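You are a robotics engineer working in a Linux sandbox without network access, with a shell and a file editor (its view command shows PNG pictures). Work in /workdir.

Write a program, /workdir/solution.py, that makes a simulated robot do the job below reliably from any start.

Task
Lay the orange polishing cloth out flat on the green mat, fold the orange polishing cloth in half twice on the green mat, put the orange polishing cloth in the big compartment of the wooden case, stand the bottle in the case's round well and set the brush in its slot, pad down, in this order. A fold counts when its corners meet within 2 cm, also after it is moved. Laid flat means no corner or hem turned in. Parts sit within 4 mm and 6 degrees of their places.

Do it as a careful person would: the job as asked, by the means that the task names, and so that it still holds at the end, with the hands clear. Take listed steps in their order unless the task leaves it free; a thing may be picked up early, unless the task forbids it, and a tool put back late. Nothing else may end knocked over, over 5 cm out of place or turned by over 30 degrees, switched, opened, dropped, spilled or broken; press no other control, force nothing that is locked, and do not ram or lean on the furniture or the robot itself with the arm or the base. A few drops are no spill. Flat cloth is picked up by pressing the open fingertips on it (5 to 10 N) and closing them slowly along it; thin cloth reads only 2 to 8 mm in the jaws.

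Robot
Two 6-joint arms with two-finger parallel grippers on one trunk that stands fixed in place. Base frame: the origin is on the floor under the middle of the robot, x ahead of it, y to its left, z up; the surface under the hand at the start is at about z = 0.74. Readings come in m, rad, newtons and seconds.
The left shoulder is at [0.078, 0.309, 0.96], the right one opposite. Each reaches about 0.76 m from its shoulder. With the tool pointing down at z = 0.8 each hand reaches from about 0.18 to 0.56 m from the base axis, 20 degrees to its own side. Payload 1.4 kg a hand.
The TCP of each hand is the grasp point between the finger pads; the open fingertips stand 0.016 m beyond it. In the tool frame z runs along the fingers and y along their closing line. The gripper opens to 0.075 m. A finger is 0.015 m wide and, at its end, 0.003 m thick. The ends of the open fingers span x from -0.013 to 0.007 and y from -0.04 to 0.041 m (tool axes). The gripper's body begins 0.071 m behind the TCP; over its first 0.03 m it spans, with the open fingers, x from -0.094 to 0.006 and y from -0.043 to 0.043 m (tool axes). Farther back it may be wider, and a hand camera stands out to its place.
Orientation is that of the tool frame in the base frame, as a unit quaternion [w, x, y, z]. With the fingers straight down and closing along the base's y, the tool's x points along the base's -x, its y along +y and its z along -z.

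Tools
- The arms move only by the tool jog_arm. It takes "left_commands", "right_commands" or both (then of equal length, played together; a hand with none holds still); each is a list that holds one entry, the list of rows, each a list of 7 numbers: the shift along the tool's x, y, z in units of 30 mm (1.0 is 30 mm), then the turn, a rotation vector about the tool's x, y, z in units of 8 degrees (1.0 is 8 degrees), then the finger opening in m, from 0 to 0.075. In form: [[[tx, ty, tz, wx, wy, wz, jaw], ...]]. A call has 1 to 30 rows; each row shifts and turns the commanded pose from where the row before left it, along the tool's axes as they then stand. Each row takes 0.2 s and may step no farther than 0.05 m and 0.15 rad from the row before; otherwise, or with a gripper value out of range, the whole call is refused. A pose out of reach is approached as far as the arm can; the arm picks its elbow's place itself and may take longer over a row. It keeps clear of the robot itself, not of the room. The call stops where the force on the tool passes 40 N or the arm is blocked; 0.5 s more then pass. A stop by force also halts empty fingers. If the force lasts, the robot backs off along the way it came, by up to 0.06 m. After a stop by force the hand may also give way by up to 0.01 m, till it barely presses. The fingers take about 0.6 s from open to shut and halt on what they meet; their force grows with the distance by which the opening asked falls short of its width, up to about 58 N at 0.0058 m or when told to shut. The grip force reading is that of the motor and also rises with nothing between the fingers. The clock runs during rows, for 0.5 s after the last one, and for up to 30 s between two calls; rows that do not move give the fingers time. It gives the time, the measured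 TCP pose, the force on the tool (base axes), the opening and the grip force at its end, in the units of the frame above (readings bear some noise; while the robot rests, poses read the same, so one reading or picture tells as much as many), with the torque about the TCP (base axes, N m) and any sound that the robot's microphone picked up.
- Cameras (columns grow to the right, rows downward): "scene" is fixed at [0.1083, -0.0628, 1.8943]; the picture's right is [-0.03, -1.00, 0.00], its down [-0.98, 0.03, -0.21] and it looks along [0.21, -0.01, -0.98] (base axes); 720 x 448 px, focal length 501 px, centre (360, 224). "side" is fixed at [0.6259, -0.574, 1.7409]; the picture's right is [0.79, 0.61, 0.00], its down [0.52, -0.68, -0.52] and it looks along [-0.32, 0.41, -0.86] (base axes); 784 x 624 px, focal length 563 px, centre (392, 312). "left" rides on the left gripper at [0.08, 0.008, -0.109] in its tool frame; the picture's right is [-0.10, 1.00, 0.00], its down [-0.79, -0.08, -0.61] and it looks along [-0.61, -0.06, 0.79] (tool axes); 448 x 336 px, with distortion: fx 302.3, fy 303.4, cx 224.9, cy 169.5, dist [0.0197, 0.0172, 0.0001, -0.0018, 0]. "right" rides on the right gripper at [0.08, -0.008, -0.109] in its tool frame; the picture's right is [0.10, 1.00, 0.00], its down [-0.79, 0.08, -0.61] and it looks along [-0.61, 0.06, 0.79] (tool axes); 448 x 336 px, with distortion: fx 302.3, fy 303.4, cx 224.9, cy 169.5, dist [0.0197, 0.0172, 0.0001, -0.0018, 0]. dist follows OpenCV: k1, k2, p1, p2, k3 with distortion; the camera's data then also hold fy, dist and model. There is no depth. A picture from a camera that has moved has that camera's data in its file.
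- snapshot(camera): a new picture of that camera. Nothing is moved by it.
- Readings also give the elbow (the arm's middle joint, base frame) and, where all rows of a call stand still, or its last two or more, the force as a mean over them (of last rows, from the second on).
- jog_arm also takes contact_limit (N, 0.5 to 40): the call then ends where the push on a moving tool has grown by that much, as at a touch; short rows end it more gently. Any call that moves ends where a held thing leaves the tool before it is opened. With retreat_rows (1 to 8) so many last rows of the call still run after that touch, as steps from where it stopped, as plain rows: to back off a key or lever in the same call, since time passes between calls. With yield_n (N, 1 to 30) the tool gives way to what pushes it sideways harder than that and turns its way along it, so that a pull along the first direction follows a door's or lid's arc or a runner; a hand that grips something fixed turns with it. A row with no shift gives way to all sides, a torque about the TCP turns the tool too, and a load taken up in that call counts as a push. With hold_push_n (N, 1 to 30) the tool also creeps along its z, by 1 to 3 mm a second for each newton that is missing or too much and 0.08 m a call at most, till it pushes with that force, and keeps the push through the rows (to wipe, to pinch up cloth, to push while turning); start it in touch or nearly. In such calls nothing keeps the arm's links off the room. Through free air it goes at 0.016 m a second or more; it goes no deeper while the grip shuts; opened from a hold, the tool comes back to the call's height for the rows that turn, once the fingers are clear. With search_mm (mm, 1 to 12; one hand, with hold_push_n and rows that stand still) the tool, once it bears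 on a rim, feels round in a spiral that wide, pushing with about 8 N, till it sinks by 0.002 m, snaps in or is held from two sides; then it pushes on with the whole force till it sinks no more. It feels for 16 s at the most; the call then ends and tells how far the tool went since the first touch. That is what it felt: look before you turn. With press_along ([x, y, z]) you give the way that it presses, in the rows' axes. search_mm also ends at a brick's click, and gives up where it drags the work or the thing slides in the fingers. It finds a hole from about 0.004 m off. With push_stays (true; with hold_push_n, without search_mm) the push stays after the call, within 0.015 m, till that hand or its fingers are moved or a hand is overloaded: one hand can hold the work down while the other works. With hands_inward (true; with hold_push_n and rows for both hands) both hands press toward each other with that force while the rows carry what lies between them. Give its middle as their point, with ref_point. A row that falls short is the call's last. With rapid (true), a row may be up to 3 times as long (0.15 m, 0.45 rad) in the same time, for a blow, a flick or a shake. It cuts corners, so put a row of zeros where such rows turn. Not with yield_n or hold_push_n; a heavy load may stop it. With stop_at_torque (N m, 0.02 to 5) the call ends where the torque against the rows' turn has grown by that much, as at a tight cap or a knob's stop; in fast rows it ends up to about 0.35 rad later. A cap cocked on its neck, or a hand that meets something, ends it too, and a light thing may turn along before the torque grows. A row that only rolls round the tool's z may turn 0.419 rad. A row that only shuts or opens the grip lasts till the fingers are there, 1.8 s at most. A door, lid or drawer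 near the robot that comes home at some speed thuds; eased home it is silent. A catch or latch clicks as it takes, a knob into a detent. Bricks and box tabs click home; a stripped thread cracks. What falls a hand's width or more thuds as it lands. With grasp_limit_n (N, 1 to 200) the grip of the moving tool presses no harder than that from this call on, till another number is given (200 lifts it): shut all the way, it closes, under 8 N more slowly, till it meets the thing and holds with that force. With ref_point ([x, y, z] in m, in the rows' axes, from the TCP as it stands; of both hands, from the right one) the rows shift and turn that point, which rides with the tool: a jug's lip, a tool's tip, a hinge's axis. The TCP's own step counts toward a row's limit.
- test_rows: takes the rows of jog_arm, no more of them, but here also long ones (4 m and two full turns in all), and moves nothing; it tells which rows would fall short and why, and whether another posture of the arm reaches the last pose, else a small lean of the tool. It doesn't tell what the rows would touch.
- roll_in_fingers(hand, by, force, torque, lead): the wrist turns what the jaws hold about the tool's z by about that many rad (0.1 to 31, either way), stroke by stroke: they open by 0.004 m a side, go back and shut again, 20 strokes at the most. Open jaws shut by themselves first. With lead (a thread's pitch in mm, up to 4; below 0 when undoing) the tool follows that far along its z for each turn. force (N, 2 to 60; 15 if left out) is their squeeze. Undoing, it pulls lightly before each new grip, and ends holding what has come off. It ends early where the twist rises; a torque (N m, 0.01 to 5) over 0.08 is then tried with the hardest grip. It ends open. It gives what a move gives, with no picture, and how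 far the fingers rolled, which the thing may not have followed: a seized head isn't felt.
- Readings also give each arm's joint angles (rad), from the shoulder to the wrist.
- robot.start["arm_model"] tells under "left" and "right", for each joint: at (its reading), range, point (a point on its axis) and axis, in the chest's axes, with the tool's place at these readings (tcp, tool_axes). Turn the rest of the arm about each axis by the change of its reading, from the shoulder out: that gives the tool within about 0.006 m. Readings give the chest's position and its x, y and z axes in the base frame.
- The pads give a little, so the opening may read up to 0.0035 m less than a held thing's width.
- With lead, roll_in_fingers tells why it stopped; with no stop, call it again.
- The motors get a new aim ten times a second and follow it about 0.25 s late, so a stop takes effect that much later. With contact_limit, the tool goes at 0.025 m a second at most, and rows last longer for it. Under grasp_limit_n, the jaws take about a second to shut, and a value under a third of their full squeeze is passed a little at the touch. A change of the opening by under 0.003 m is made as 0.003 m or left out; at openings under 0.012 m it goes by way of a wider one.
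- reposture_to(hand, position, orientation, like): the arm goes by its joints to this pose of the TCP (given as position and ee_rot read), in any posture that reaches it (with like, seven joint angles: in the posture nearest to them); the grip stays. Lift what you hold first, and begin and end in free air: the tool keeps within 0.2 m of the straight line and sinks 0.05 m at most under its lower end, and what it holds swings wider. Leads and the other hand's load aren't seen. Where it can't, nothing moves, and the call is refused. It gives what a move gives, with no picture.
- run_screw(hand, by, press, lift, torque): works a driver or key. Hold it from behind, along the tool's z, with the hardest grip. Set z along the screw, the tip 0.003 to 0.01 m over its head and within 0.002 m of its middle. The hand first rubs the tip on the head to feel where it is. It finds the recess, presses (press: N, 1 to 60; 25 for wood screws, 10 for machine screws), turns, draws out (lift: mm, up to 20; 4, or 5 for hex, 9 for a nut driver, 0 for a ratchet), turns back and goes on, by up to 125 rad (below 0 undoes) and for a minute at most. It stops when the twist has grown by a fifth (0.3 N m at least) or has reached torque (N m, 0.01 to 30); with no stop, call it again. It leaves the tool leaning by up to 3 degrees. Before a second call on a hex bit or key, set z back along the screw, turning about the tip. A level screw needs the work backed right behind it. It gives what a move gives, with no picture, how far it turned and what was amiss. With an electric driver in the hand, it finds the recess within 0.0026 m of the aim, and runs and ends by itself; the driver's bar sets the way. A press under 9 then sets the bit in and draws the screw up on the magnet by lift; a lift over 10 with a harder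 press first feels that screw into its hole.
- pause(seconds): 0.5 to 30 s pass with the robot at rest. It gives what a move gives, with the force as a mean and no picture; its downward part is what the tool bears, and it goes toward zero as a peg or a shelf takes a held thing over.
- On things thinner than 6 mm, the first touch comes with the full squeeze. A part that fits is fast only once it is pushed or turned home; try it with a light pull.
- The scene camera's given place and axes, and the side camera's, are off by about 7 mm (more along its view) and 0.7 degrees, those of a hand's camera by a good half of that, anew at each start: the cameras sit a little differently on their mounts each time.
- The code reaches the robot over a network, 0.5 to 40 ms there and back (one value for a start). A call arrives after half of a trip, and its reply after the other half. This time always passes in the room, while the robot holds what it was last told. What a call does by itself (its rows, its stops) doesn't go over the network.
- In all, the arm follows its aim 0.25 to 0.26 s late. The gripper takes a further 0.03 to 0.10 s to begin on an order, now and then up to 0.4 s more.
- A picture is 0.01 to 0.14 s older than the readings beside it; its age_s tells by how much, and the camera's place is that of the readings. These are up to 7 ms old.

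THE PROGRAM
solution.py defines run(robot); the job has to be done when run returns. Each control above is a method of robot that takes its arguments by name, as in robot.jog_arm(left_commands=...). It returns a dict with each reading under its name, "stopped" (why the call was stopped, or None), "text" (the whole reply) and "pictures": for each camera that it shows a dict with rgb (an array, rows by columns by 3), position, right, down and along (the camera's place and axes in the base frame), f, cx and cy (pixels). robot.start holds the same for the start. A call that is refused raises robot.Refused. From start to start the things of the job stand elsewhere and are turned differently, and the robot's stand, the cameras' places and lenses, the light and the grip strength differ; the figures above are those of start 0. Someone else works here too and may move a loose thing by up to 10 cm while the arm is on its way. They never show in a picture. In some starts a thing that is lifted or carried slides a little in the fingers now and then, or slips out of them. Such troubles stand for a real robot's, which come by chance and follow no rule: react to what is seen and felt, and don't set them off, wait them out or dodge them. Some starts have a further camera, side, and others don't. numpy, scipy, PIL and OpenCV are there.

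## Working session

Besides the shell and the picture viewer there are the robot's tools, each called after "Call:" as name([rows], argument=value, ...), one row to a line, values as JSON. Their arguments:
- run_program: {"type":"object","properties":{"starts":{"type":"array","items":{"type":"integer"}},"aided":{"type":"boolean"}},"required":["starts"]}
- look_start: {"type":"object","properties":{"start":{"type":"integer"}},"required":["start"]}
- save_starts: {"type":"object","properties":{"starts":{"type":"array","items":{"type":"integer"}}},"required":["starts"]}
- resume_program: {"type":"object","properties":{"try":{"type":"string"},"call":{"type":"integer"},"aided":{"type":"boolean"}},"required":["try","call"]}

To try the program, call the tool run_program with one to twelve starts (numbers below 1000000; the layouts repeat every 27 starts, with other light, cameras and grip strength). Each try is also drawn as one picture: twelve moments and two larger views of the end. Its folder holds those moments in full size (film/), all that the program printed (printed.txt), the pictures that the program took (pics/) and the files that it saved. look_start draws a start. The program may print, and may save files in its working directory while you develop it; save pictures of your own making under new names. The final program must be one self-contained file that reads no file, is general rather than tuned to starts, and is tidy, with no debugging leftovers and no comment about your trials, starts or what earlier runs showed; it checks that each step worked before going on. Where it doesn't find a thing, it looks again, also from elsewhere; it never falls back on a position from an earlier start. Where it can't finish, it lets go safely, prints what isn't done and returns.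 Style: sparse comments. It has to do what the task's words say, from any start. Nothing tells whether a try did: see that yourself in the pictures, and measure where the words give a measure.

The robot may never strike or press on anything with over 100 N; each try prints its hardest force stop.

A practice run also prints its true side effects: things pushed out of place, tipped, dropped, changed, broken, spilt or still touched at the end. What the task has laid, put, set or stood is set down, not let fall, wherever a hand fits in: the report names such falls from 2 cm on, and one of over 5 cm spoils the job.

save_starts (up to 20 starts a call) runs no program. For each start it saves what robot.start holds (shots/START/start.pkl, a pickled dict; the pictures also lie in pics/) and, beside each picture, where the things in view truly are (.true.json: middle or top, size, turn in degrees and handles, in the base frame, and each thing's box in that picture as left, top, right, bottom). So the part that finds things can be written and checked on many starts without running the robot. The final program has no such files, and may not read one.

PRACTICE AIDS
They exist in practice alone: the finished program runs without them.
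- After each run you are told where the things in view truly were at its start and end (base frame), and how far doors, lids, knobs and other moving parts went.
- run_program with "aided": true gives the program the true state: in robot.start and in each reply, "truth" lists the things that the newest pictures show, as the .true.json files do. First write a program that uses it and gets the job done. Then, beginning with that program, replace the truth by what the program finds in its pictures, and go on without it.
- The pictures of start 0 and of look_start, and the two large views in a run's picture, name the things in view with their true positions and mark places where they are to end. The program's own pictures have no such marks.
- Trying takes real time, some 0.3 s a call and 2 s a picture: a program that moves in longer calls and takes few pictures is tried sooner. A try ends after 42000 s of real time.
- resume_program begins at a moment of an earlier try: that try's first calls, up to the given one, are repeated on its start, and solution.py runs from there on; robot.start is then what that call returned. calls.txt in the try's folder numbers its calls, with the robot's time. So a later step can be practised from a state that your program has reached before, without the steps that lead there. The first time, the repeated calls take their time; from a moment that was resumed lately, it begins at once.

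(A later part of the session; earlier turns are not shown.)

```bash
cd /workdir && ls src tools && wc -l src/*.py && cat src/e_fold.py
```

```text
src:
a_core.py
b_hands.py
c_see.py
d_spread.py
dev.py
e_fold.py
exp1.py
exp10.py
exp11.py
exp12.py
exp13.py
exp14.py
exp15.py
exp16.py
exp17.py
exp18.py
exp19.py
exp2.py
exp20.py
exp21.py
exp22.py
exp23.py
exp24.py
exp25.py
exp26.py
exp27.py
exp28.py
exp29.py
exp3.py
exp30.py
exp31.py
exp32.py
exp33.py
exp34.py
exp35.py
exp36.py
exp37.py
exp38.py
exp4.py
exp40.py
exp41.py
exp42.py
exp43.py
exp44.py
exp45.py
exp46.py
exp47.py
exp48.py
exp49.py
exp5.py
exp50.py
exp51.py
exp52.py
exp53.py
exp54.py
exp55.py
exp56.py
exp57.py
exp58.py
exp59.py
exp6.py
exp60.py
exp61.py
exp62.py
exp63.py
exp64.py
exp65.py
exp66.py
exp7.py
exp70.py
exp71.py
exp72.py
exp73.py
exp74.py
exp75.py
exp76.py
exp77.py
exp78.py
exp79.py
exp8.py
exp80.py
exp81.py
exp82.py
exp83.py
exp84.py
exp85.py
exp86.py
exp87.py
exp88.py
exp89.py
exp9.py
exp90.py
exp91.py
exp92.py
exp93.py
exp94.py
exp_cal.py
f_things.py
full.py
g_stow.py
h_run.py
k.py
kin0.py
old_fold.py
x_book.py
x_flip.py
x_single.py
x_smooth.py
x_trial.py
x_util.py

tools:
ALL
both.sh
build.py
cal10.py
cal11.py
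cal12.py
cal13.py
cal14.py
cal15.py
cal16.py
cal17.py
cal9.py
calfit.py
calfit2.py
calfit3.py
calfit4.py
caseortho.py
cl.py
coarse.py
col.py
colfit.py
crop.py
down.txt
drawshape.py
dry.py
dry0.py
dry10.py
dry11.py
dry2.py
dry3.py
dry4.py
dry8.py
dry9.py
ed.py
edges.py
f1.py
f2.py
f3.py
f4.py
fittest.py
flat.txt
fp.py
jaws.py
k1.py
k2.py
kp.py
last.sh
lg.sh
lib.py
lying.py
mid.py
near.py
off.py
ortho.py
ov.py
over.py
overview.py
poses.py
raw.py
ridge.txt
rounds.py
seq.py
shapefit.py
side.py
square.txt
story.py
strip.txt
sum.sh
t1.py
t10.py
t11.py
t12.py
t13.py
t14.py
t2.py
t20.py
t21.py
t22.py
t3.py
t4.py
t5.py
t6.py
t7.py
t8.py
t9.py
tile.py
tips.py
tips2.py
v.sh
zoom.py
zz.py
   652 src/a_core.py
   216 src/b_hands.py
   151 src/c_see.py
   475 src/d_spread.py
   111 src/dev.py
   274 src/e_fold.py
    47 src/exp1.py
    36 src/exp10.py
    16 src/exp11.py
    21 src/exp12.py
    22 src/exp13.py
     4 src/exp14.py
    15 src/exp15.py
    21 src/exp16.py
    29 src/exp17.py
    18 src/exp18.py
     5 src/exp19.py
    19 src/exp2.py
    19 src/exp20.py
    30 src/exp21.py
    27 src/exp22.py
    21 src/exp23.py
    21 src/exp24.py
    40 src/exp25.py
    46 src/exp26.py
    66 src/exp27.py
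    49 src/exp28.py
    28 src/exp29.py
    60 src/exp3.py
    33 src/exp30.py
    57 src/exp31.py
    51 src/exp32.py
    11 src/exp33.py
    23 src/exp34.py
    34 src/exp35.py
    27 src/exp36.py
    47 src/exp37.py
    72 src/exp38.py
    37 src/exp4.py
    16 src/exp40.py
    18 src/exp41.py
    30 src/exp42.py
    31 src/exp43.py
    10 src/exp44.py
    36 src/exp45.py
    21 src/exp46.py
    21 src/exp47.py
    20 src/exp48.py
     8 src/exp49.py
    25 src/exp5.py
    38 src/exp50.py
    19 src/exp51.py
    32 src/exp52.py
    12 src/exp53.py
    36 src/exp54.py
    10 src/exp55.py
    64 src/exp56.py
    13 src/exp57.py
    39 src/exp58.py
    25 src/exp59.py
    36 src/exp6.py
     9 src/exp60.py
    19 src/exp61.py
    29 src/exp62.py
    18 src/exp63.py
     5 src/exp64.py
    17 src/exp65.py
    22 src/exp66.py
    28 src/exp7.py
    58 src/exp70.py
    42 src/exp71.py
    10 src/exp72.py
    58 src/exp73.py
     6 src/exp74.py
    10 src/exp75.py
    34 src/exp76.py
    35 src/exp77.py
    22 src/exp78.py
    24 src/exp79.py
     5 src/exp8.py
    41 src/exp80.py
    34 src/exp81.py
    20 src/exp82.py
    12 src/exp83.py
    21 src/exp84.py
     9 src/exp85.py
     8 src/exp86.py
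    13 src/exp87.py
    21 src/exp88.py
    36 src/exp89.py
    50 src/exp9.py
    20 src/exp90.py
    29 src/exp91.py
    20 src/exp92.py
    21 src/exp93.py
     9 src/exp94.py
    49 src/exp_cal.py
   191 src/f_things.py
     4 src/full.py
   237 src/g_stow.py
    33 src/h_run.py
    43 src/k.py
    45 src/kin0.py
   167 src/old_fold.py
    61 src/x_book.py
    50 src/x_flip.py
    58 src/x_single.py
    32 src/x_smooth.py
    33 src/x_trial.py
    54 src/x_util.py
  5363 total


# ---------------------------------------------------------------- folding and packing the cloth

FOUR_LAYERS = 0.0016
BRINK = (-0.04, 0.07), (-0.015, 0.04), (0.03, 0.028)
Grip = namedtuple("Grip", "outs tilts gap push")
SINGLE = Grip((0.076, 0.076), (0.47, 0.47), GAP, 6)
DOUBLE = Grip((0.05, 0.046), (0.47, 0.65), 0.064, 10)


def unmoved(view, shape):
    """Whether a hand's camera still finds the cloth where the survey did."""
    cloth, bare = (view.sample(mask, shape.grid.points(height)) > 0.5
                   for mask, height in zip(cloth_pixels(view), (0.01, 0.002)))
    depth = shape.depth()
    steep = np.linalg.norm(shape.grid.xy - view.pos[:2], axis=-1) < 1.6 * (view.pos[2] - TABLE)
    wrong = steep & bare & (depth > 0.012) | largest(steep & cloth) & (depth < -0.015) & (depth > -0.035)
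    if wrong.sum() * shape.grid.step ** 2 > 1e-4: print('   unmoved', int(wrong.sum() * shape.grid.step ** 2 * 1e6)); _moved.append((view.__dict__, shape.mask, shape.grid.origin)); pickle.dump(_moved, open('moved.pkl', 'wb'))  # DEV
    return wrong.sum() * shape.grid.step ** 2 < 0.001


def halved(rig, places):
    """Raises the ridge a little and tells whether the cloth then reaches equally far on both sides of each hand."""
    rig.move({arm: tipped(xy, 0.03, R) for arm, (xy, R) in places.items()}, speed=0.08, rest=1)
    spans = []
    for arm in places:
        view, grip, yaw = rig.look(arm), tip(arm)[:2], facing(arm.pose[1])
        for side in (1, -1):
            points = np.array([[at(grip + t * way(yaw) + s * way(yaw + side * np.pi / 2), 0.002)
                                for s in np.arange(0.06, 0.135, 0.001)] for t in np.arange(0, 0.025, 0.003)])
            spans.append(0.06 + 0.001 * np.median(view.sample(cloth_pixels(view)[0], points).sum(1)))
        keep(rig, 'tent', [view]); c = (own(rig)[:, :2] - grip) @ rot([0, 0, yaw])[:2, :2]; c = c[c[:, 0] < 0.1]; c = c[np.argsort(-c[:, 1])]; print('  [%d] tent' % rig.robot.n, arm.side[0], mm(spans[-2:]), 'true', mm(c[:, 1]), mm(c[:, 0]), 'w', mm(arm.width * 10))  # DEV
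    return np.ptp(spans) < 0.012


def take_middle(rig, shape, grip):
    """Both hands pinch the cloth's middle line, each on its own side."""
    corners = shape.box()[0]
    hems = {side: (corners[1, side] + corners[-1, side]) / 2 for side in (1, -1)}
    centre, across = (hems[1] + hems[-1]) / 2, unit(hems[1] - hems[-1])
    if grip is DOUBLE:
        across = way(shape.misfit(TURNED)[1] + np.pi / 2)
        centre = np.mean([rim(shape, centre, way(heading(across) + side * np.pi / 2)) for side in (1, -1)], 0)
    centre = (rim(shape, centre, across) + rim(shape, centre, -across)) / 2
    places = {arm: (centre + arm.sign * out * across, tool(heading(-arm.sign * across), tilt))
              for arm, out, tilt in zip(rig.arms, grip.outs, grip.tilts)}
    if min(arm.margin(tipped(xy, 0, R)) for arm, (xy, R) in places.items()) < 0.04:
        if grip is DOUBLE:
            turn(rig, shape, TURNED, (rig.mat.local(centre)[0] - 0.01, lane(rig) + 0.02), 0.05)
        else:
            near = {arm: corners[-1, arm.sign] + 0.014 * np.array([1, -arm.sign]) for arm in rig.arms}
            stroke(rig, {arm: (xy, xy + [-0.022, 0.004]) for arm, xy in near.items()})
        raise Setback("the cloth was out of reach")
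    above = {arm: tipped(centre + arm.sign * 0.116 * across, 0.06, R) for arm, (xy, R) in places.items()}
    must(rig.swing(above, jaw=grip.gap))
    must(all(unmoved(rig.look(arm), shape) for arm in places), "the cloth has been moved")
    c0 = own(rig)[rig.order]  # DEV
    good = pinch(rig, places, grip.gap, grip.push, ease=0.019)
    if grip is DOUBLE: print('  [%d] shut2 g%d e19 tilt 0' % (rig.robot.n, grip.gap * 1000), *[str(mm(x)).replace(' ', '') for x in ((c0[:, :2] - centre) @ way(heading(across) + np.pi / 2), (shot(rig, rig.right, 'f') or own(rig)[rig.order] - c0)[:, :2] @ way(heading(across) + np.pi / 2), (own(rig)[rig.order] - c0)[:, :2] @ across)], 'w', mm(rig.left.width * 10) * 100 + mm(rig.right.width * 10))  # DEV
    if not (good and (halved(rig, places) if grip is SINGLE else 0.0021 < rig.right.width < 0.006)):
        iron(rig, places, grip.gap + 0.004, 0.4 * grip.push)
        raise Setback("the pinch missed the middle")
    say(rig, 'pinched')  # DEV


def fold(rig, shape, grip, crease):
    """Both hands lift the cloth by its middle line and draw it over the table's edge, one half on the other."""
    mat = rig.mat
    take_middle(rig, shape, grip)
    span, (x, y) = between(rig) + 0.006, mat.local((tip(rig.left) + tip(rig.right)) / 2)

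    def pose(arm, xy, height):
        R = tool(mat.yaw - arm.sign * np.pi / 2, grip.tilts[arm is rig.right])
        return tipped(xy, height, R) if arm.margin(tipped(xy, height, R)) > 0.06 else nearest(rig, arm, xy, height, R)

    def go(path, y=lane(rig), span=span, **options):
        goals = {arm: [pose(arm, mat.point(x, y + arm.sign * span / 2), height) for x, height in path] for arm in rig.arms}
        must(rig.move(goals, **options) or not rig.left.holding)

    go([(x - 0.01, 0.06), (x - 0.06, 0.14)], y, speed=0.1)
    go([(rig.edge - 0.045, 0.14)], rest=2)
    rel(rig, 'hang' + '12'[grip is DOUBLE], mat.yaw)  # DEV
    go([*[(rig.edge + s, height) for s, height in BRINK], (crease - 0.015, 0.02), (crease, 0.008)], speed=0.12, rest=1)
    rig.left.holding = rig.right.holding = 0.0
    go([(crease + 0.012, 0.008)], speed=0.06, jaw=0.02, rest=2)
    go([(crease + 0.022 + grip.gap / 2, 0.01), (crease + 0.032 + grip.gap / 2, 0.05)], speed=0.06, jaw=OPEN)
    rel(rig, 'free' + '12'[grip is DOUBLE], mat.yaw)  # DEV
    go([(crease, 0.08)], span=0.23)


def fold_once(rig, shape):
    ordered(rig)  # DEV
    fold(rig, shape, SINGLE, np.clip(rig.mat.local([0.48, 0])[0], -0.005, 0.05) - 0.015)


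def fold_twice(rig, shape):
    fold(rig, shape, DOUBLE, -0.03 - 0.015 * remote(rig))


def turn(rig, shape, size, place, angle=np.pi / 2):
    """The right hand's open fingertips bear on the folded cloth, turn it and slide it to this place on the mat."""
    def pose(share, height):
        *xy, yaw = first + share * (last - first)
        return tipped(xy, height, tool(yaw - 0.35, 0.45))

    arm, first = rig.right, np.hstack(shape.misfit(size)[:2])
    last = np.r_[rig.mat.point(*place), rig.mat.yaw + angle]
    must(rig.swing({arm: pose(0, 0.07)}, jaw=OPEN) and unmoved(rig.look(arm), shape), "the cloth has been moved")
    must(rig.move({arm: [pose(0, height) for height in (0.03, 0.006)]}, speed=0.12))
    rig.send({arm: [(arm.pressing(pose(share, 0), 4), OPEN) for share in np.r_[0, 0, np.linspace(0, 1.07, 19), 1.07, 1]]})
    rig.move({arm: [pose(1, height) for height in (0.01, 0.04)]}, speed=0.12)
    rel(rig, 'turned', rig.mat.yaw)  # DEV


def turn_strip(rig, shape):
    turn(rig, shape, STRIP, (-0.015 - 0.02 * remote(rig), lane(rig)), np.pi / 2 + 0.1)


def turn_square(rig, shape):
    turn(rig, shape, SQUARE, (-0.045, lane(rig)))


def rim(shape, centre, outward):
    """The middle of the outline's side that faces this way."""
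    d = shape.ring - centre
    far = (d @ outward)[(np.abs(cross(d, outward)) < 0.03) & (d @ outward > 0.03)]
    must(len(far), "the cloth has been moved")
    return centre + np.median(far) * outward


def wedge(rig, shape, centre, yaw, stack):
    """One finger of the left hand bears on the folded cloth while the other wedges under its crease, which runs along
    `yaw` to the left of the centre. Unlike a pinch, this takes all layers."""
    arm, gap, outward = rig.left, 0.036, way(yaw + np.pi / 2)
    inner = centre + 0.035 * outward

    def closing(width, tilt, rise=0.0):
        lean = np.arcsin(min(stack / (width + 0.003), 0.55))
        R, toe = tool(yaw, tilt, -lean), np.array([min(0.005, 0.04 * tilt - 0.003), -width / 2, TIP])
        return (at(inner, min(stack, np.sin(lean) * (width + 0.003)) + rise) - R @ toe, R), toe

    def bearing(width, push):
        pose, toe = closing(width, tilt)
        return arm.pressing(pose, push, toe)

    tilt = max(np.arange(0, 0.65, 0.05), key=lambda t: min(0.12, *(arm.margin(closing(w, t)[0]) for w in (gap, 0.006))))
    must(arm.margin(closing(gap, tilt)[0]) > 0.03, "the cloth is out of reach")
    must(hover(rig, {arm: (inner, tool(yaw, tilt))}, gap))
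    view = rig.look(arm)
    must(unmoved(view, shape), "the cloth has been moved")
    inner = rim(Shape([view], Grid(inner, 0.06, 0.0005), height=stack), centre, outward) - (gap - 0.008) * outward
    must(rig.move({arm: [closing(gap, tilt, rise)[0] for rise in (0.04, 0.006)]}, speed=0.1))
    rig.send({arm: [(bearing(gap, push), gap) for push in (0, 2.5, 5, 5)]
              + [(bearing(width, 5), width) for width in np.arange(gap - 0.004, 0.011, -0.004)]
              + [(bearing(0.006, 5), 0)] * 2})
    rel(rig, 'wedged %.2f w%d' % (tilt, arm.width * 1e4), yaw + np.pi / 2, arm)  # DEV
    if not (clasps(arm) and arm.width > FOUR_LAYERS):
        arm.holding = 0.0
        rig.send({arm: [(bearing(width, 2.5), width) for width in np.linspace(0.006, gap, 5)]})
        rig.move({arm: closing(gap, tilt, 0.03)[0]}, speed=0.1)
        raise Setback("the left hand did not get under all layers")
    return inner, tilt


def tow(rig, arm, tilt, path, speed=0.1):
    """Draws the cloth by the crease in the jaws through (x, y, height, lean); the hand turns as the cloth trails."""
    last, course, poses = np.r_[tip(arm), path[0][3]], facing(arm.aim[1]) + arm.sign * np.pi / 2, []
    for stop in path:
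        for *xy, height, lean in np.linspace(last, stop, int(norm(stop[:3] - last[:3]) / 0.018) + 2)[1:]:
            course = heading(xy - last[:2] + 0.08 * way(course))
            poses.append(nearest(rig, arm, xy, height, tool(course - arm.sign * np.pi / 2, tilt, -arm.sign * lean)))
            last = np.r_[xy, height, lean]
    must(rig.move({arm: poses}, speed=speed))


def pack(rig, shape):
    """The left hand tows the cloth over the case's rim into the bay; hanging free, its layers would fan out."""
    arm, case = rig.left, rig.case
    centre, yaw, _ = shape.misfit(SQUARE)
    crease, tilt = wedge(rig, shape, centre, yaw, 0.006)

    path = (-0.185, 0.048, 0.6), (-0.05, 0.048, 0.6), (0.0, 0.034, 0.5), (0.054, 0.024, 0.25)
    tow(rig, arm, tilt, [np.r_[crease + 0.02 * way(yaw + np.pi / 2), 0.03, 0.6],
                         *(np.r_[case.point(BAY + [0, s]), height, lean] for s, height, lean in path)])
    yaw = heading(case.R[:, 1]) - np.pi / 2
    rel(rig, 'bay', yaw + np.pi / 2, arm)  # DEV
    unclasp(rig, [arm], 0.018)
    rig.move({arm: [nearest(rig, arm, case.point(BAY + [0, s]), height, tool(yaw, tilt, -0.25))
                    for s, height in ((0.062, 0.035), (0.07, 0.06), (0.06, 0.1))]}, speed=0.08)


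def on_case(rig):
    """The cloth in or on the case, whose wood is of its hue but darker."""
    rig.left.jaw = OPEN
    view = inspect(rig, rig.left, at(rig.case.point(BAY), FLOOR), 0.24)
    keep(rig, 'bay', [view])  # DEV
    return Shape([view], Grid(rig.case.point((0, 0)), 0.24, 0.001), height=FLOOR + 0.004, dimmest=-0.55)


def is_packed(rig):
    shape = on_case(rig)
    if shape.area > 0.001: print('   bay', spreadof(rig), mm(shape.misfit(SQUARE)[2]), mm(np.ptp(shape.ring, axis=0)), mm(np.abs([rig.case.local(xy) - BAY for xy in shape.ring]).max(0)))  # DEV
    return shape.fits(SQUARE, 0.014) and max(np.abs(rig.case.local(xy) - BAY).max() for xy in shape.ring) < 0.083


def fetch(rig):
    """Takes hold of the cloth if it lies in the case or on top of it."""
    arm = rig.left
    for _ in range(3):
        rig.park()
        on_table = survey(rig).area
        shape = on_case(rig)
        in_bay = np.abs((shape.grid.xy - rig.case.point(BAY)) @ rig.case.R[:2, :2]).max(-1) < 0.045
        if shape.area > 0.001 and shape.depth()[in_bay].max() > 0.02:
            spot = shape.deepest(in_bay), FLOOR
        elif shape.area > 0.001 and on_table < 0.003 and shape.depth().max() > 0.015:
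            spot = shape.deepest(), RIM
        else:
            return False
        if take_top(rig, [arm], *spot):
            return True
        release(rig, [arm])
    return False


def advance(rig, step, shape, size, within):
    """Tries the step as long as the cloth's outline is of this size; returns the outline that comes of it."""
    for _ in range(4):
        must(shape.fits(size, within), "the cloth lies askew")
        done = False
        try:
            step(rig, shape)
            done = True
        except Setback as setback:
            print('  setback', step.__name__, setback)  # DEV
            must(not any(arm.holding for arm in rig.arms), setback)
        release(rig, rig.arms)
        shape = survey(rig)
        say(rig, step.__name__ + ' %s' % (mm([shape.misfit(z)[2] for z in (FLAT, STRIP, TURNED, SQUARE)]) if shape.area > 0.001 else None))  # DEV
        if done:
            return shape
    raise Setback("the hands did not get hold of the cloth")


def is_square(rig, shape):
    view = inspect(rig, rig.right, at(shape.centre), 0.2)
    rig.park()
    keep(rig, 'sq', [view])  # DEV
    shape = Shape([view], Grid(shape.centre, 0.14, 0.001), rig.obstacles, 0.005)
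    if shape.area > 0.001: print('   square', spreadof(rig), mm(shape.misfit(SQUARE)[2]), mm(cv2.minAreaRect(shape.ring.astype(np.float32))[1]))  # DEV
    return shape.fits(SQUARE, 0.016)


def fold_and_pack(rig, shape):
    shape = advance(rig, fold_once, shape, FLAT, 0.012)
    shape = advance(rig, turn_strip, shape, STRIP, 0.014)
    shape = advance(rig, fold_twice, shape, TURNED, 0.016)
    shape = advance(rig, turn_square, shape, SQUARE, 0.03)
    must(shape.area > 0.001 and is_square(rig, shape), "the corners do not meet")
    locate_case(rig)
    advance(rig, pack, shape, SQUARE, 0.03)
    must(is_packed(rig), "the cloth does not lie folded in the case")


def put_cloth_away(rig):
    for attempt in range(12):
        try:
            return fold_and_pack(rig, spread(rig, attempt > 0))
        except Setback as setback:
            print("Spreading the cloth anew:", setback)
        if not any(arm.holding for arm in rig.arms):
            fetch(rig)
    raise Failed("the cloth would not stay folded")
```

```bash
cd /workdir && cat src/b_hands.py src/exp92.py src/h_run.py
```

```text
# ---------------------------------------------------------------- fingertips on the table

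POINT = np.array([0.005, 0, TIP])
HULL = np.array([[0.115, 0.03, -0.085], [0.115, -0.03, -0.085], [-0.094, 0.043, -0.071],
                 [-0.094, -0.043, -0.071], [0.006, 0.043, -0.071], [0.006, -0.043, -0.071]])
BALLS = np.array([[-0.01, 0, -0.035, 0.028], [-0.045, 0, -0.1, 0.055], [-0.045, 0, -0.165, 0.067],
                  [-0.05, 0, -0.23, 0.065], [0.085, 0, -0.11, 0.035]])
ROLL = 1.8
GAP = 0.046
LIGHT = 0.3


def tipped(xy, height, R):
    """The pose that puts the fingertips at this place."""
    return at(xy, height) - R @ POINT, R


def tip(arm):
    p, R = arm.pose
    return p + R @ POINT - at([0, 0])


def facing(R):
    """The yaw of an orientation, whatever its lean."""
    axis = np.cross(R[:, 2], -UP)
    upright = rot(unit(axis) * np.arctan2(norm(axis), -R[2, 2])) @ R
    return heading(-upright[:, 0])


def clearance(rig, pose):
    """How far the gripper's body and camera keep off the table, the things on it and the trunk."""
    p, R = pose
    hull = p + HULL @ R.T - at([0, 0])
    gaps = hull[:, 2]
    for centre, half, top in rig.obstacles:
        gaps = np.minimum(gaps, np.maximum((np.abs(hull[:, :2] - centre) - half).max(1) - 0.012, hull[:, 2] - top))
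    wrist, lens = p + R @ WRIST, p + R @ BALLS[4, :3]
    return np.array([gaps.min() - 0.008, max(wrist[0] - 0.22, wrist[2] - 1.03),
                     max(lens[0] - 0.2, lens[2] - 0.93, abs(lens[1]) - 0.38)])


def clear(rig, pose):
    return clearance(rig, pose).min() > 0


def apart(poses):
    """The gap between the two hands."""
    sets = []
    for arm, (p, R) in poses.items():
        pivots = arm.chain(arm.joints((p, R))[0])[1]
        sets.append((np.vstack([p + BALLS[:, :3] @ R.T, pivots[3], (pivots[2] + pivots[3]) / 2]),
                     np.r_[BALLS[:, 3], 0.053, 0.045]))
    (a, ra), (b, rb) = sets
    return (np.linalg.norm(a[:, None] - b, axis=2) - ra[:, None] - rb).min()


def rollable(arm, xy, yaw):
    return arm.bearing(xy) + np.clip(wrap(yaw - arm.bearing(xy)), -ROLL, ROLL)


def reach(rig, arm, xy, height, yaw, least=0.0, skew=0.0):
    """Fingertips at this place, leaning by `least` or as much more as is needed; `skew` keeps the wrist to its side."""
    out = arm.bearing(xy) - arm.sign * skew
    axis = np.array([np.sin(out), -np.cos(out), 0])
    upright, best = tool(rollable(arm, xy, yaw)), None
    for tilt in np.r_[np.arange(least, 1.45, 0.04), np.arange(least - 0.04, -0.6, -0.04)]:
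        pose = tipped(xy, height, rot(tilt * axis) @ upright)
        margin = arm.margin(pose) if clear(rig, pose) else -9
        if margin > 0.12:
            return pose
        if best is None or margin > best[0]:
            best = margin, pose
    return best[1]


def nearest(rig, arm, xy, height, R, beside=None):
    """Fingertips at this place, the tool turned from R no more than joints, trunk and the other hand's pose demand."""
    ideal = tipped(xy, height, R)
    shift, turned = arm.nominal(ideal)[0] - ideal[0], arm.nominal(ideal)[1]

    def misses(change):
        pose = tipped(xy, height, rot(change) @ R)
        room = apart({arm: pose, rig.other(arm): beside}) - 0.03 if beside else 0
        slack = arm.joints((pose[0] + shift, rot(change) @ turned))[1] - 0.12
        return np.r_[change * [1, 1, 1.5], 15 * np.minimum(np.r_[slack, 6 * clearance(rig, pose), 6 * room], 0)]

    return tipped(xy, height, rot(least_squares(misses, np.zeros(3), xtol=1e-3).x) @ R)


def carry(rig, paths, speed=0.2, least=0.3, skew=0.0, **options):
    """Takes fingertips through waypoints (x, y, height, yaw); `least` and `skew` hold for both hands, or come in pairs."""
    least, skew = (dict(zip(rig.arms, np.broadcast_to(value, 2))) for value in (least, skew))
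    last = {arm: np.r_[arm.aim[0] + arm.aim[1] @ POINT - at([0, 0]), facing(arm.aim[1])] for arm in paths}
    tilt = {arm: np.arccos(min(1, -arm.aim[1][2, 2])) for arm in paths}
    goals = {arm: [] for arm in paths}
    for i in range(max(len(path) for path in paths.values())):
        ends = {arm: np.array(path[min(i, len(path) - 1)], float) for arm, path in paths.items()}
        for arm in paths:
            for w in (last[arm], ends[arm]):
                w[3] = rollable(arm, w, w[3])
        count = max(max(norm(ends[a][:3] - last[a][:3]) / (0.2 * speed), abs(ends[a][3] - last[a][3]) / 0.11)
                    for a in paths)
        count = max(1, int(np.ceil(count)))
        for arm, k in product(paths, range(count)):
            w = last[arm] + (ends[arm] - last[arm]) * (k + 1) / count
            tilt[arm] += np.clip(least[arm] - tilt[arm], -0.07, 0.07)
            goals[arm].append(reach(rig, arm, w[:2], w[2], w[3], tilt[arm], skew[arm]))
        last = ends
    return rig.move(goals, speed=0.21, **options)


def pinch_tool(rig, arm, xy, ridge, slack=0.7, least=0.0, beside=None, flips=(0, np.pi)):
    """An orientation that sets both fingertips down, about `ridge` running between them, or None."""
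    out, other = arm.bearing(xy), rig.other(arm)
    options = product(flips, np.linspace(-slack, slack, 2 * int(slack / 0.1) + 1), np.arange(least, 0.66, 0.05))
    options = sorted(options, key=lambda o: 2 * abs(o[1]) + 1.2 * o[2] + 0.3 * abs(wrap(ridge + o[0] + o[1] - out)))
    for (margin, room), (flip, turn, tilt) in product(((0.1, 0.04), (0.1, 0.015), (0.04, 0.015)), options):
        yaw = ridge + flip + turn
        if abs(wrap(yaw - out)) < ROLL + 0.15 * (len(flips) == 1):
            R = tool(yaw, tilt * np.sign(np.cos(yaw - out)))
            low = tipped(xy, 0, R)
            if (arm.margin(low) > margin and arm.margin(tipped(xy, 0.03, R)) > margin - 0.02 and clear(rig, low)
                    and apart({arm: low, other: beside or other.aim}) > room):
                return R
    return None


def hover(rig, places, gap, height=0.07):
    """Holds each hand over its place so that its camera has the place in sight."""
    poses = {}
    for arm, (xy, R) in places.items():
        sight = R @ unit([-0.36, 0, 1])
        p = at(xy) - R @ arm.lens
        poses[arm] = p + sight * (TABLE + height - (p + R @ POINT)[2]) / sight[2], R
        if arm.margin(poses[arm]) < 0.02 or not clear(rig, poses[arm]):
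            poses[arm] = reach(rig, arm, xy, height, facing(R), np.arccos(min(1, -R[2, 2])))
    return rig.swing(poses, jaw=gap)


def pinch(rig, places, gap=GAP, push=6.0, floor=0.0, ease=0.0):
    """Each arm presses its open fingertips on the cloth at its (xy, orientation) and shuts them.
    At the opening `ease` they stop pressing: the ridge then stands, and stays in their middle."""
    def bear(steps):
        rig.send({arm: [(arm.pressing(tipped(xy, floor, R), force), jaw) for force, jaw in steps]
                  for arm, (xy, R) in places.items()})

    down = {arm: [tipped(xy, floor + h, R) for h in (0.03, 0.008)] for arm, (xy, R) in places.items()}
    if not rig.move(down, speed=0.12, jaw=gap):
        return None
    bear([(force, gap) for force in np.linspace(0, push, 4)])
    if ease:
        bear([(push, jaw) for jaw in np.linspace(gap, ease, int((gap - ease) / 0.005) + 1)[1:]] + [(LIGHT, ease)] * 3)
        bear([(LIGHT, jaw) for jaw in np.linspace(ease, 0, 5)[1:]])
    else:
        rig.grip(list(places), 0, 4 if gap < 0.061 and push < 9 else 12)
    rig.move({arm: tipped(xy, floor + 0.015, R) for arm, (xy, R) in places.items()}, speed=0.1)
    return all([clasps(arm) for arm in places])


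def clasps(arm):
    """Whether there is cloth in the shut jaws; if so, each move from now on watches that it stays."""
    arm.holding = 0.0007 if arm.width > 0.0007 else 0.0
    return bool(arm.holding)


def unclasp(rig, arms, gap):
    for arm in arms:
        arm.holding = 0.0
    rig.grip(arms, gap, 2)


def back_off(rig, arms):
    """Draws each hand back along its fingers and up."""
    poses = {arm: arm.aim for arm in arms if tip(arm)[2] < 0.13}
    if poses:
        rig.swing({arm: (p - 0.04 * R[:, 2] + UP * max(0.01, 0.06 - tip(arm)[2]), R) for arm, (p, R) in poses.items()})


def let_go(rig, arms, gap=0.025):
    unclasp(rig, arms, gap)
    back_off(rig, arms)


def iron(rig, places, gap, push):
    """Undoes a pinch: the fingertips bear lightly on the cloth and spread it as they open."""
    rig.move({arm: tipped(xy, 0.006, R) for arm, (xy, R) in places.items()}, speed=0.1)
    for arm in places:
        arm.holding = 0.0
    rig.send({arm: [(arm.pressing(tipped(xy, 0, R), push), t * gap) for t in (0, 0, 0.25, 0.5, 0.75, 1, 1)]
              for arm, (xy, R) in places.items()})
    rig.move({arm: [tipped(xy, h, R) for h in (0.01, 0.04)] for arm, (xy, R) in places.items()}, speed=0.12)


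def stroke(rig, strokes):
    """Each arm sets its shut fingertips on the cloth and drags it along its (from, to)."""
    def along(arm, share, height):
        start, end = strokes[arm]
        return nearest(rig, arm, start + (end - start) * share, height, tools[arm])

    tools = {}
    for arm, (start, end) in strokes.items():
        far = max(start, end, key=lambda xy: norm(xy - arm.base))
        yaw = arm.bearing(far) - 1.5 * arm.sign * (norm(far - arm.base) > 0.57)
        tools[arm] = reach(rig, arm, far, 0.01, yaw, 0.3)[1]
    above = {arm: reach(rig, arm, strokes[arm][0], 0.06, facing(R), np.arccos(-R[2, 2])) for arm, R in tools.items()}
    stages = above, *({arm: along(arm, share, 0) for arm in tools} for share in (0, 1))
    must(min(map(apart, stages)) > 0.015, "there is no room for both hands")
    must(rig.swing(above, jaw=0))
    must(rig.move({arm: [along(arm, 0, height) for height in (0.03, 0.006)] for arm in tools}, speed=0.12))
    count = 1 + int(max(norm(end - start) for start, end in strokes.values()) / 0.01)
    shares = np.r_[0, 0, np.arange(1, count + 1) / count, 1]
    must(rig.send({arm: [(arm.pressing(along(arm, t, 0), 3.0), 0) for t in shares] for arm in tools}))
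    rig.move({arm: [along(arm, 1, height) for height in (0.01, 0.03)] for arm in tools}, speed=0.12)
    rig.park()
def main(robot):
    global LIMIT
    LIMIT = 850
    rig = begin(robot); locate_case(rig)
    try:
      for attempt in range(20):
        try:
            shape = spread(rig, attempt > 0); say(rig, 'flat')
            LIMIT += 200
            try:
                fold_and_pack(rig, shape); say(rig, 'PACKED True %s' % spreadof(rig))
            finally: LIMIT -= 200
        except Setback as s: print('  again', s)
        if rig.robot.t > LIMIT - 130: break
        if not any(arm.holding for arm in rig.arms): fetch(rig)
    except Failed as f: print('FAILED', f)
    LIMIT = rig.robot.t + 260
    put_down(rig)
    stow(rig, Bottle); stow(rig, Brush)
    print('END', is_stowed(rig, Bottle)); rig.park()


# ---------------------------------------------------------------- the job

def job(rig):
    """Yields what is still to be done, before each step."""
    yield "the cloth, the bottle and the brush"
    rig.calibrate()
    locate_case(rig)
    say(rig, 'cal')  # DEV
    put_cloth_away(rig)
    yield "the bottle and the brush"
    stow(rig, Bottle)
    yield "the brush"
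    stow(rig, Brush)
    yield "the bottle"
    if not is_stowed(rig, Bottle):
        stow(rig, Bottle)
    yield "the cloth"
    must(is_packed(rig), "it no longer lies folded in the case")


def run(robot):
    rig, left_over = Rig(robot), None
    try:
        for left_over in job(rig):
            pass
        print("The cloth, the bottle and the brush are in the case.")
    except (Failed, robot.Refused) as trouble:
        print("Not put away: %s (%s)." % (left_over, trouble))
    for finish in (put_down, put_down):
        with suppress(Failed, robot.Refused):
            return finish(rig)
```

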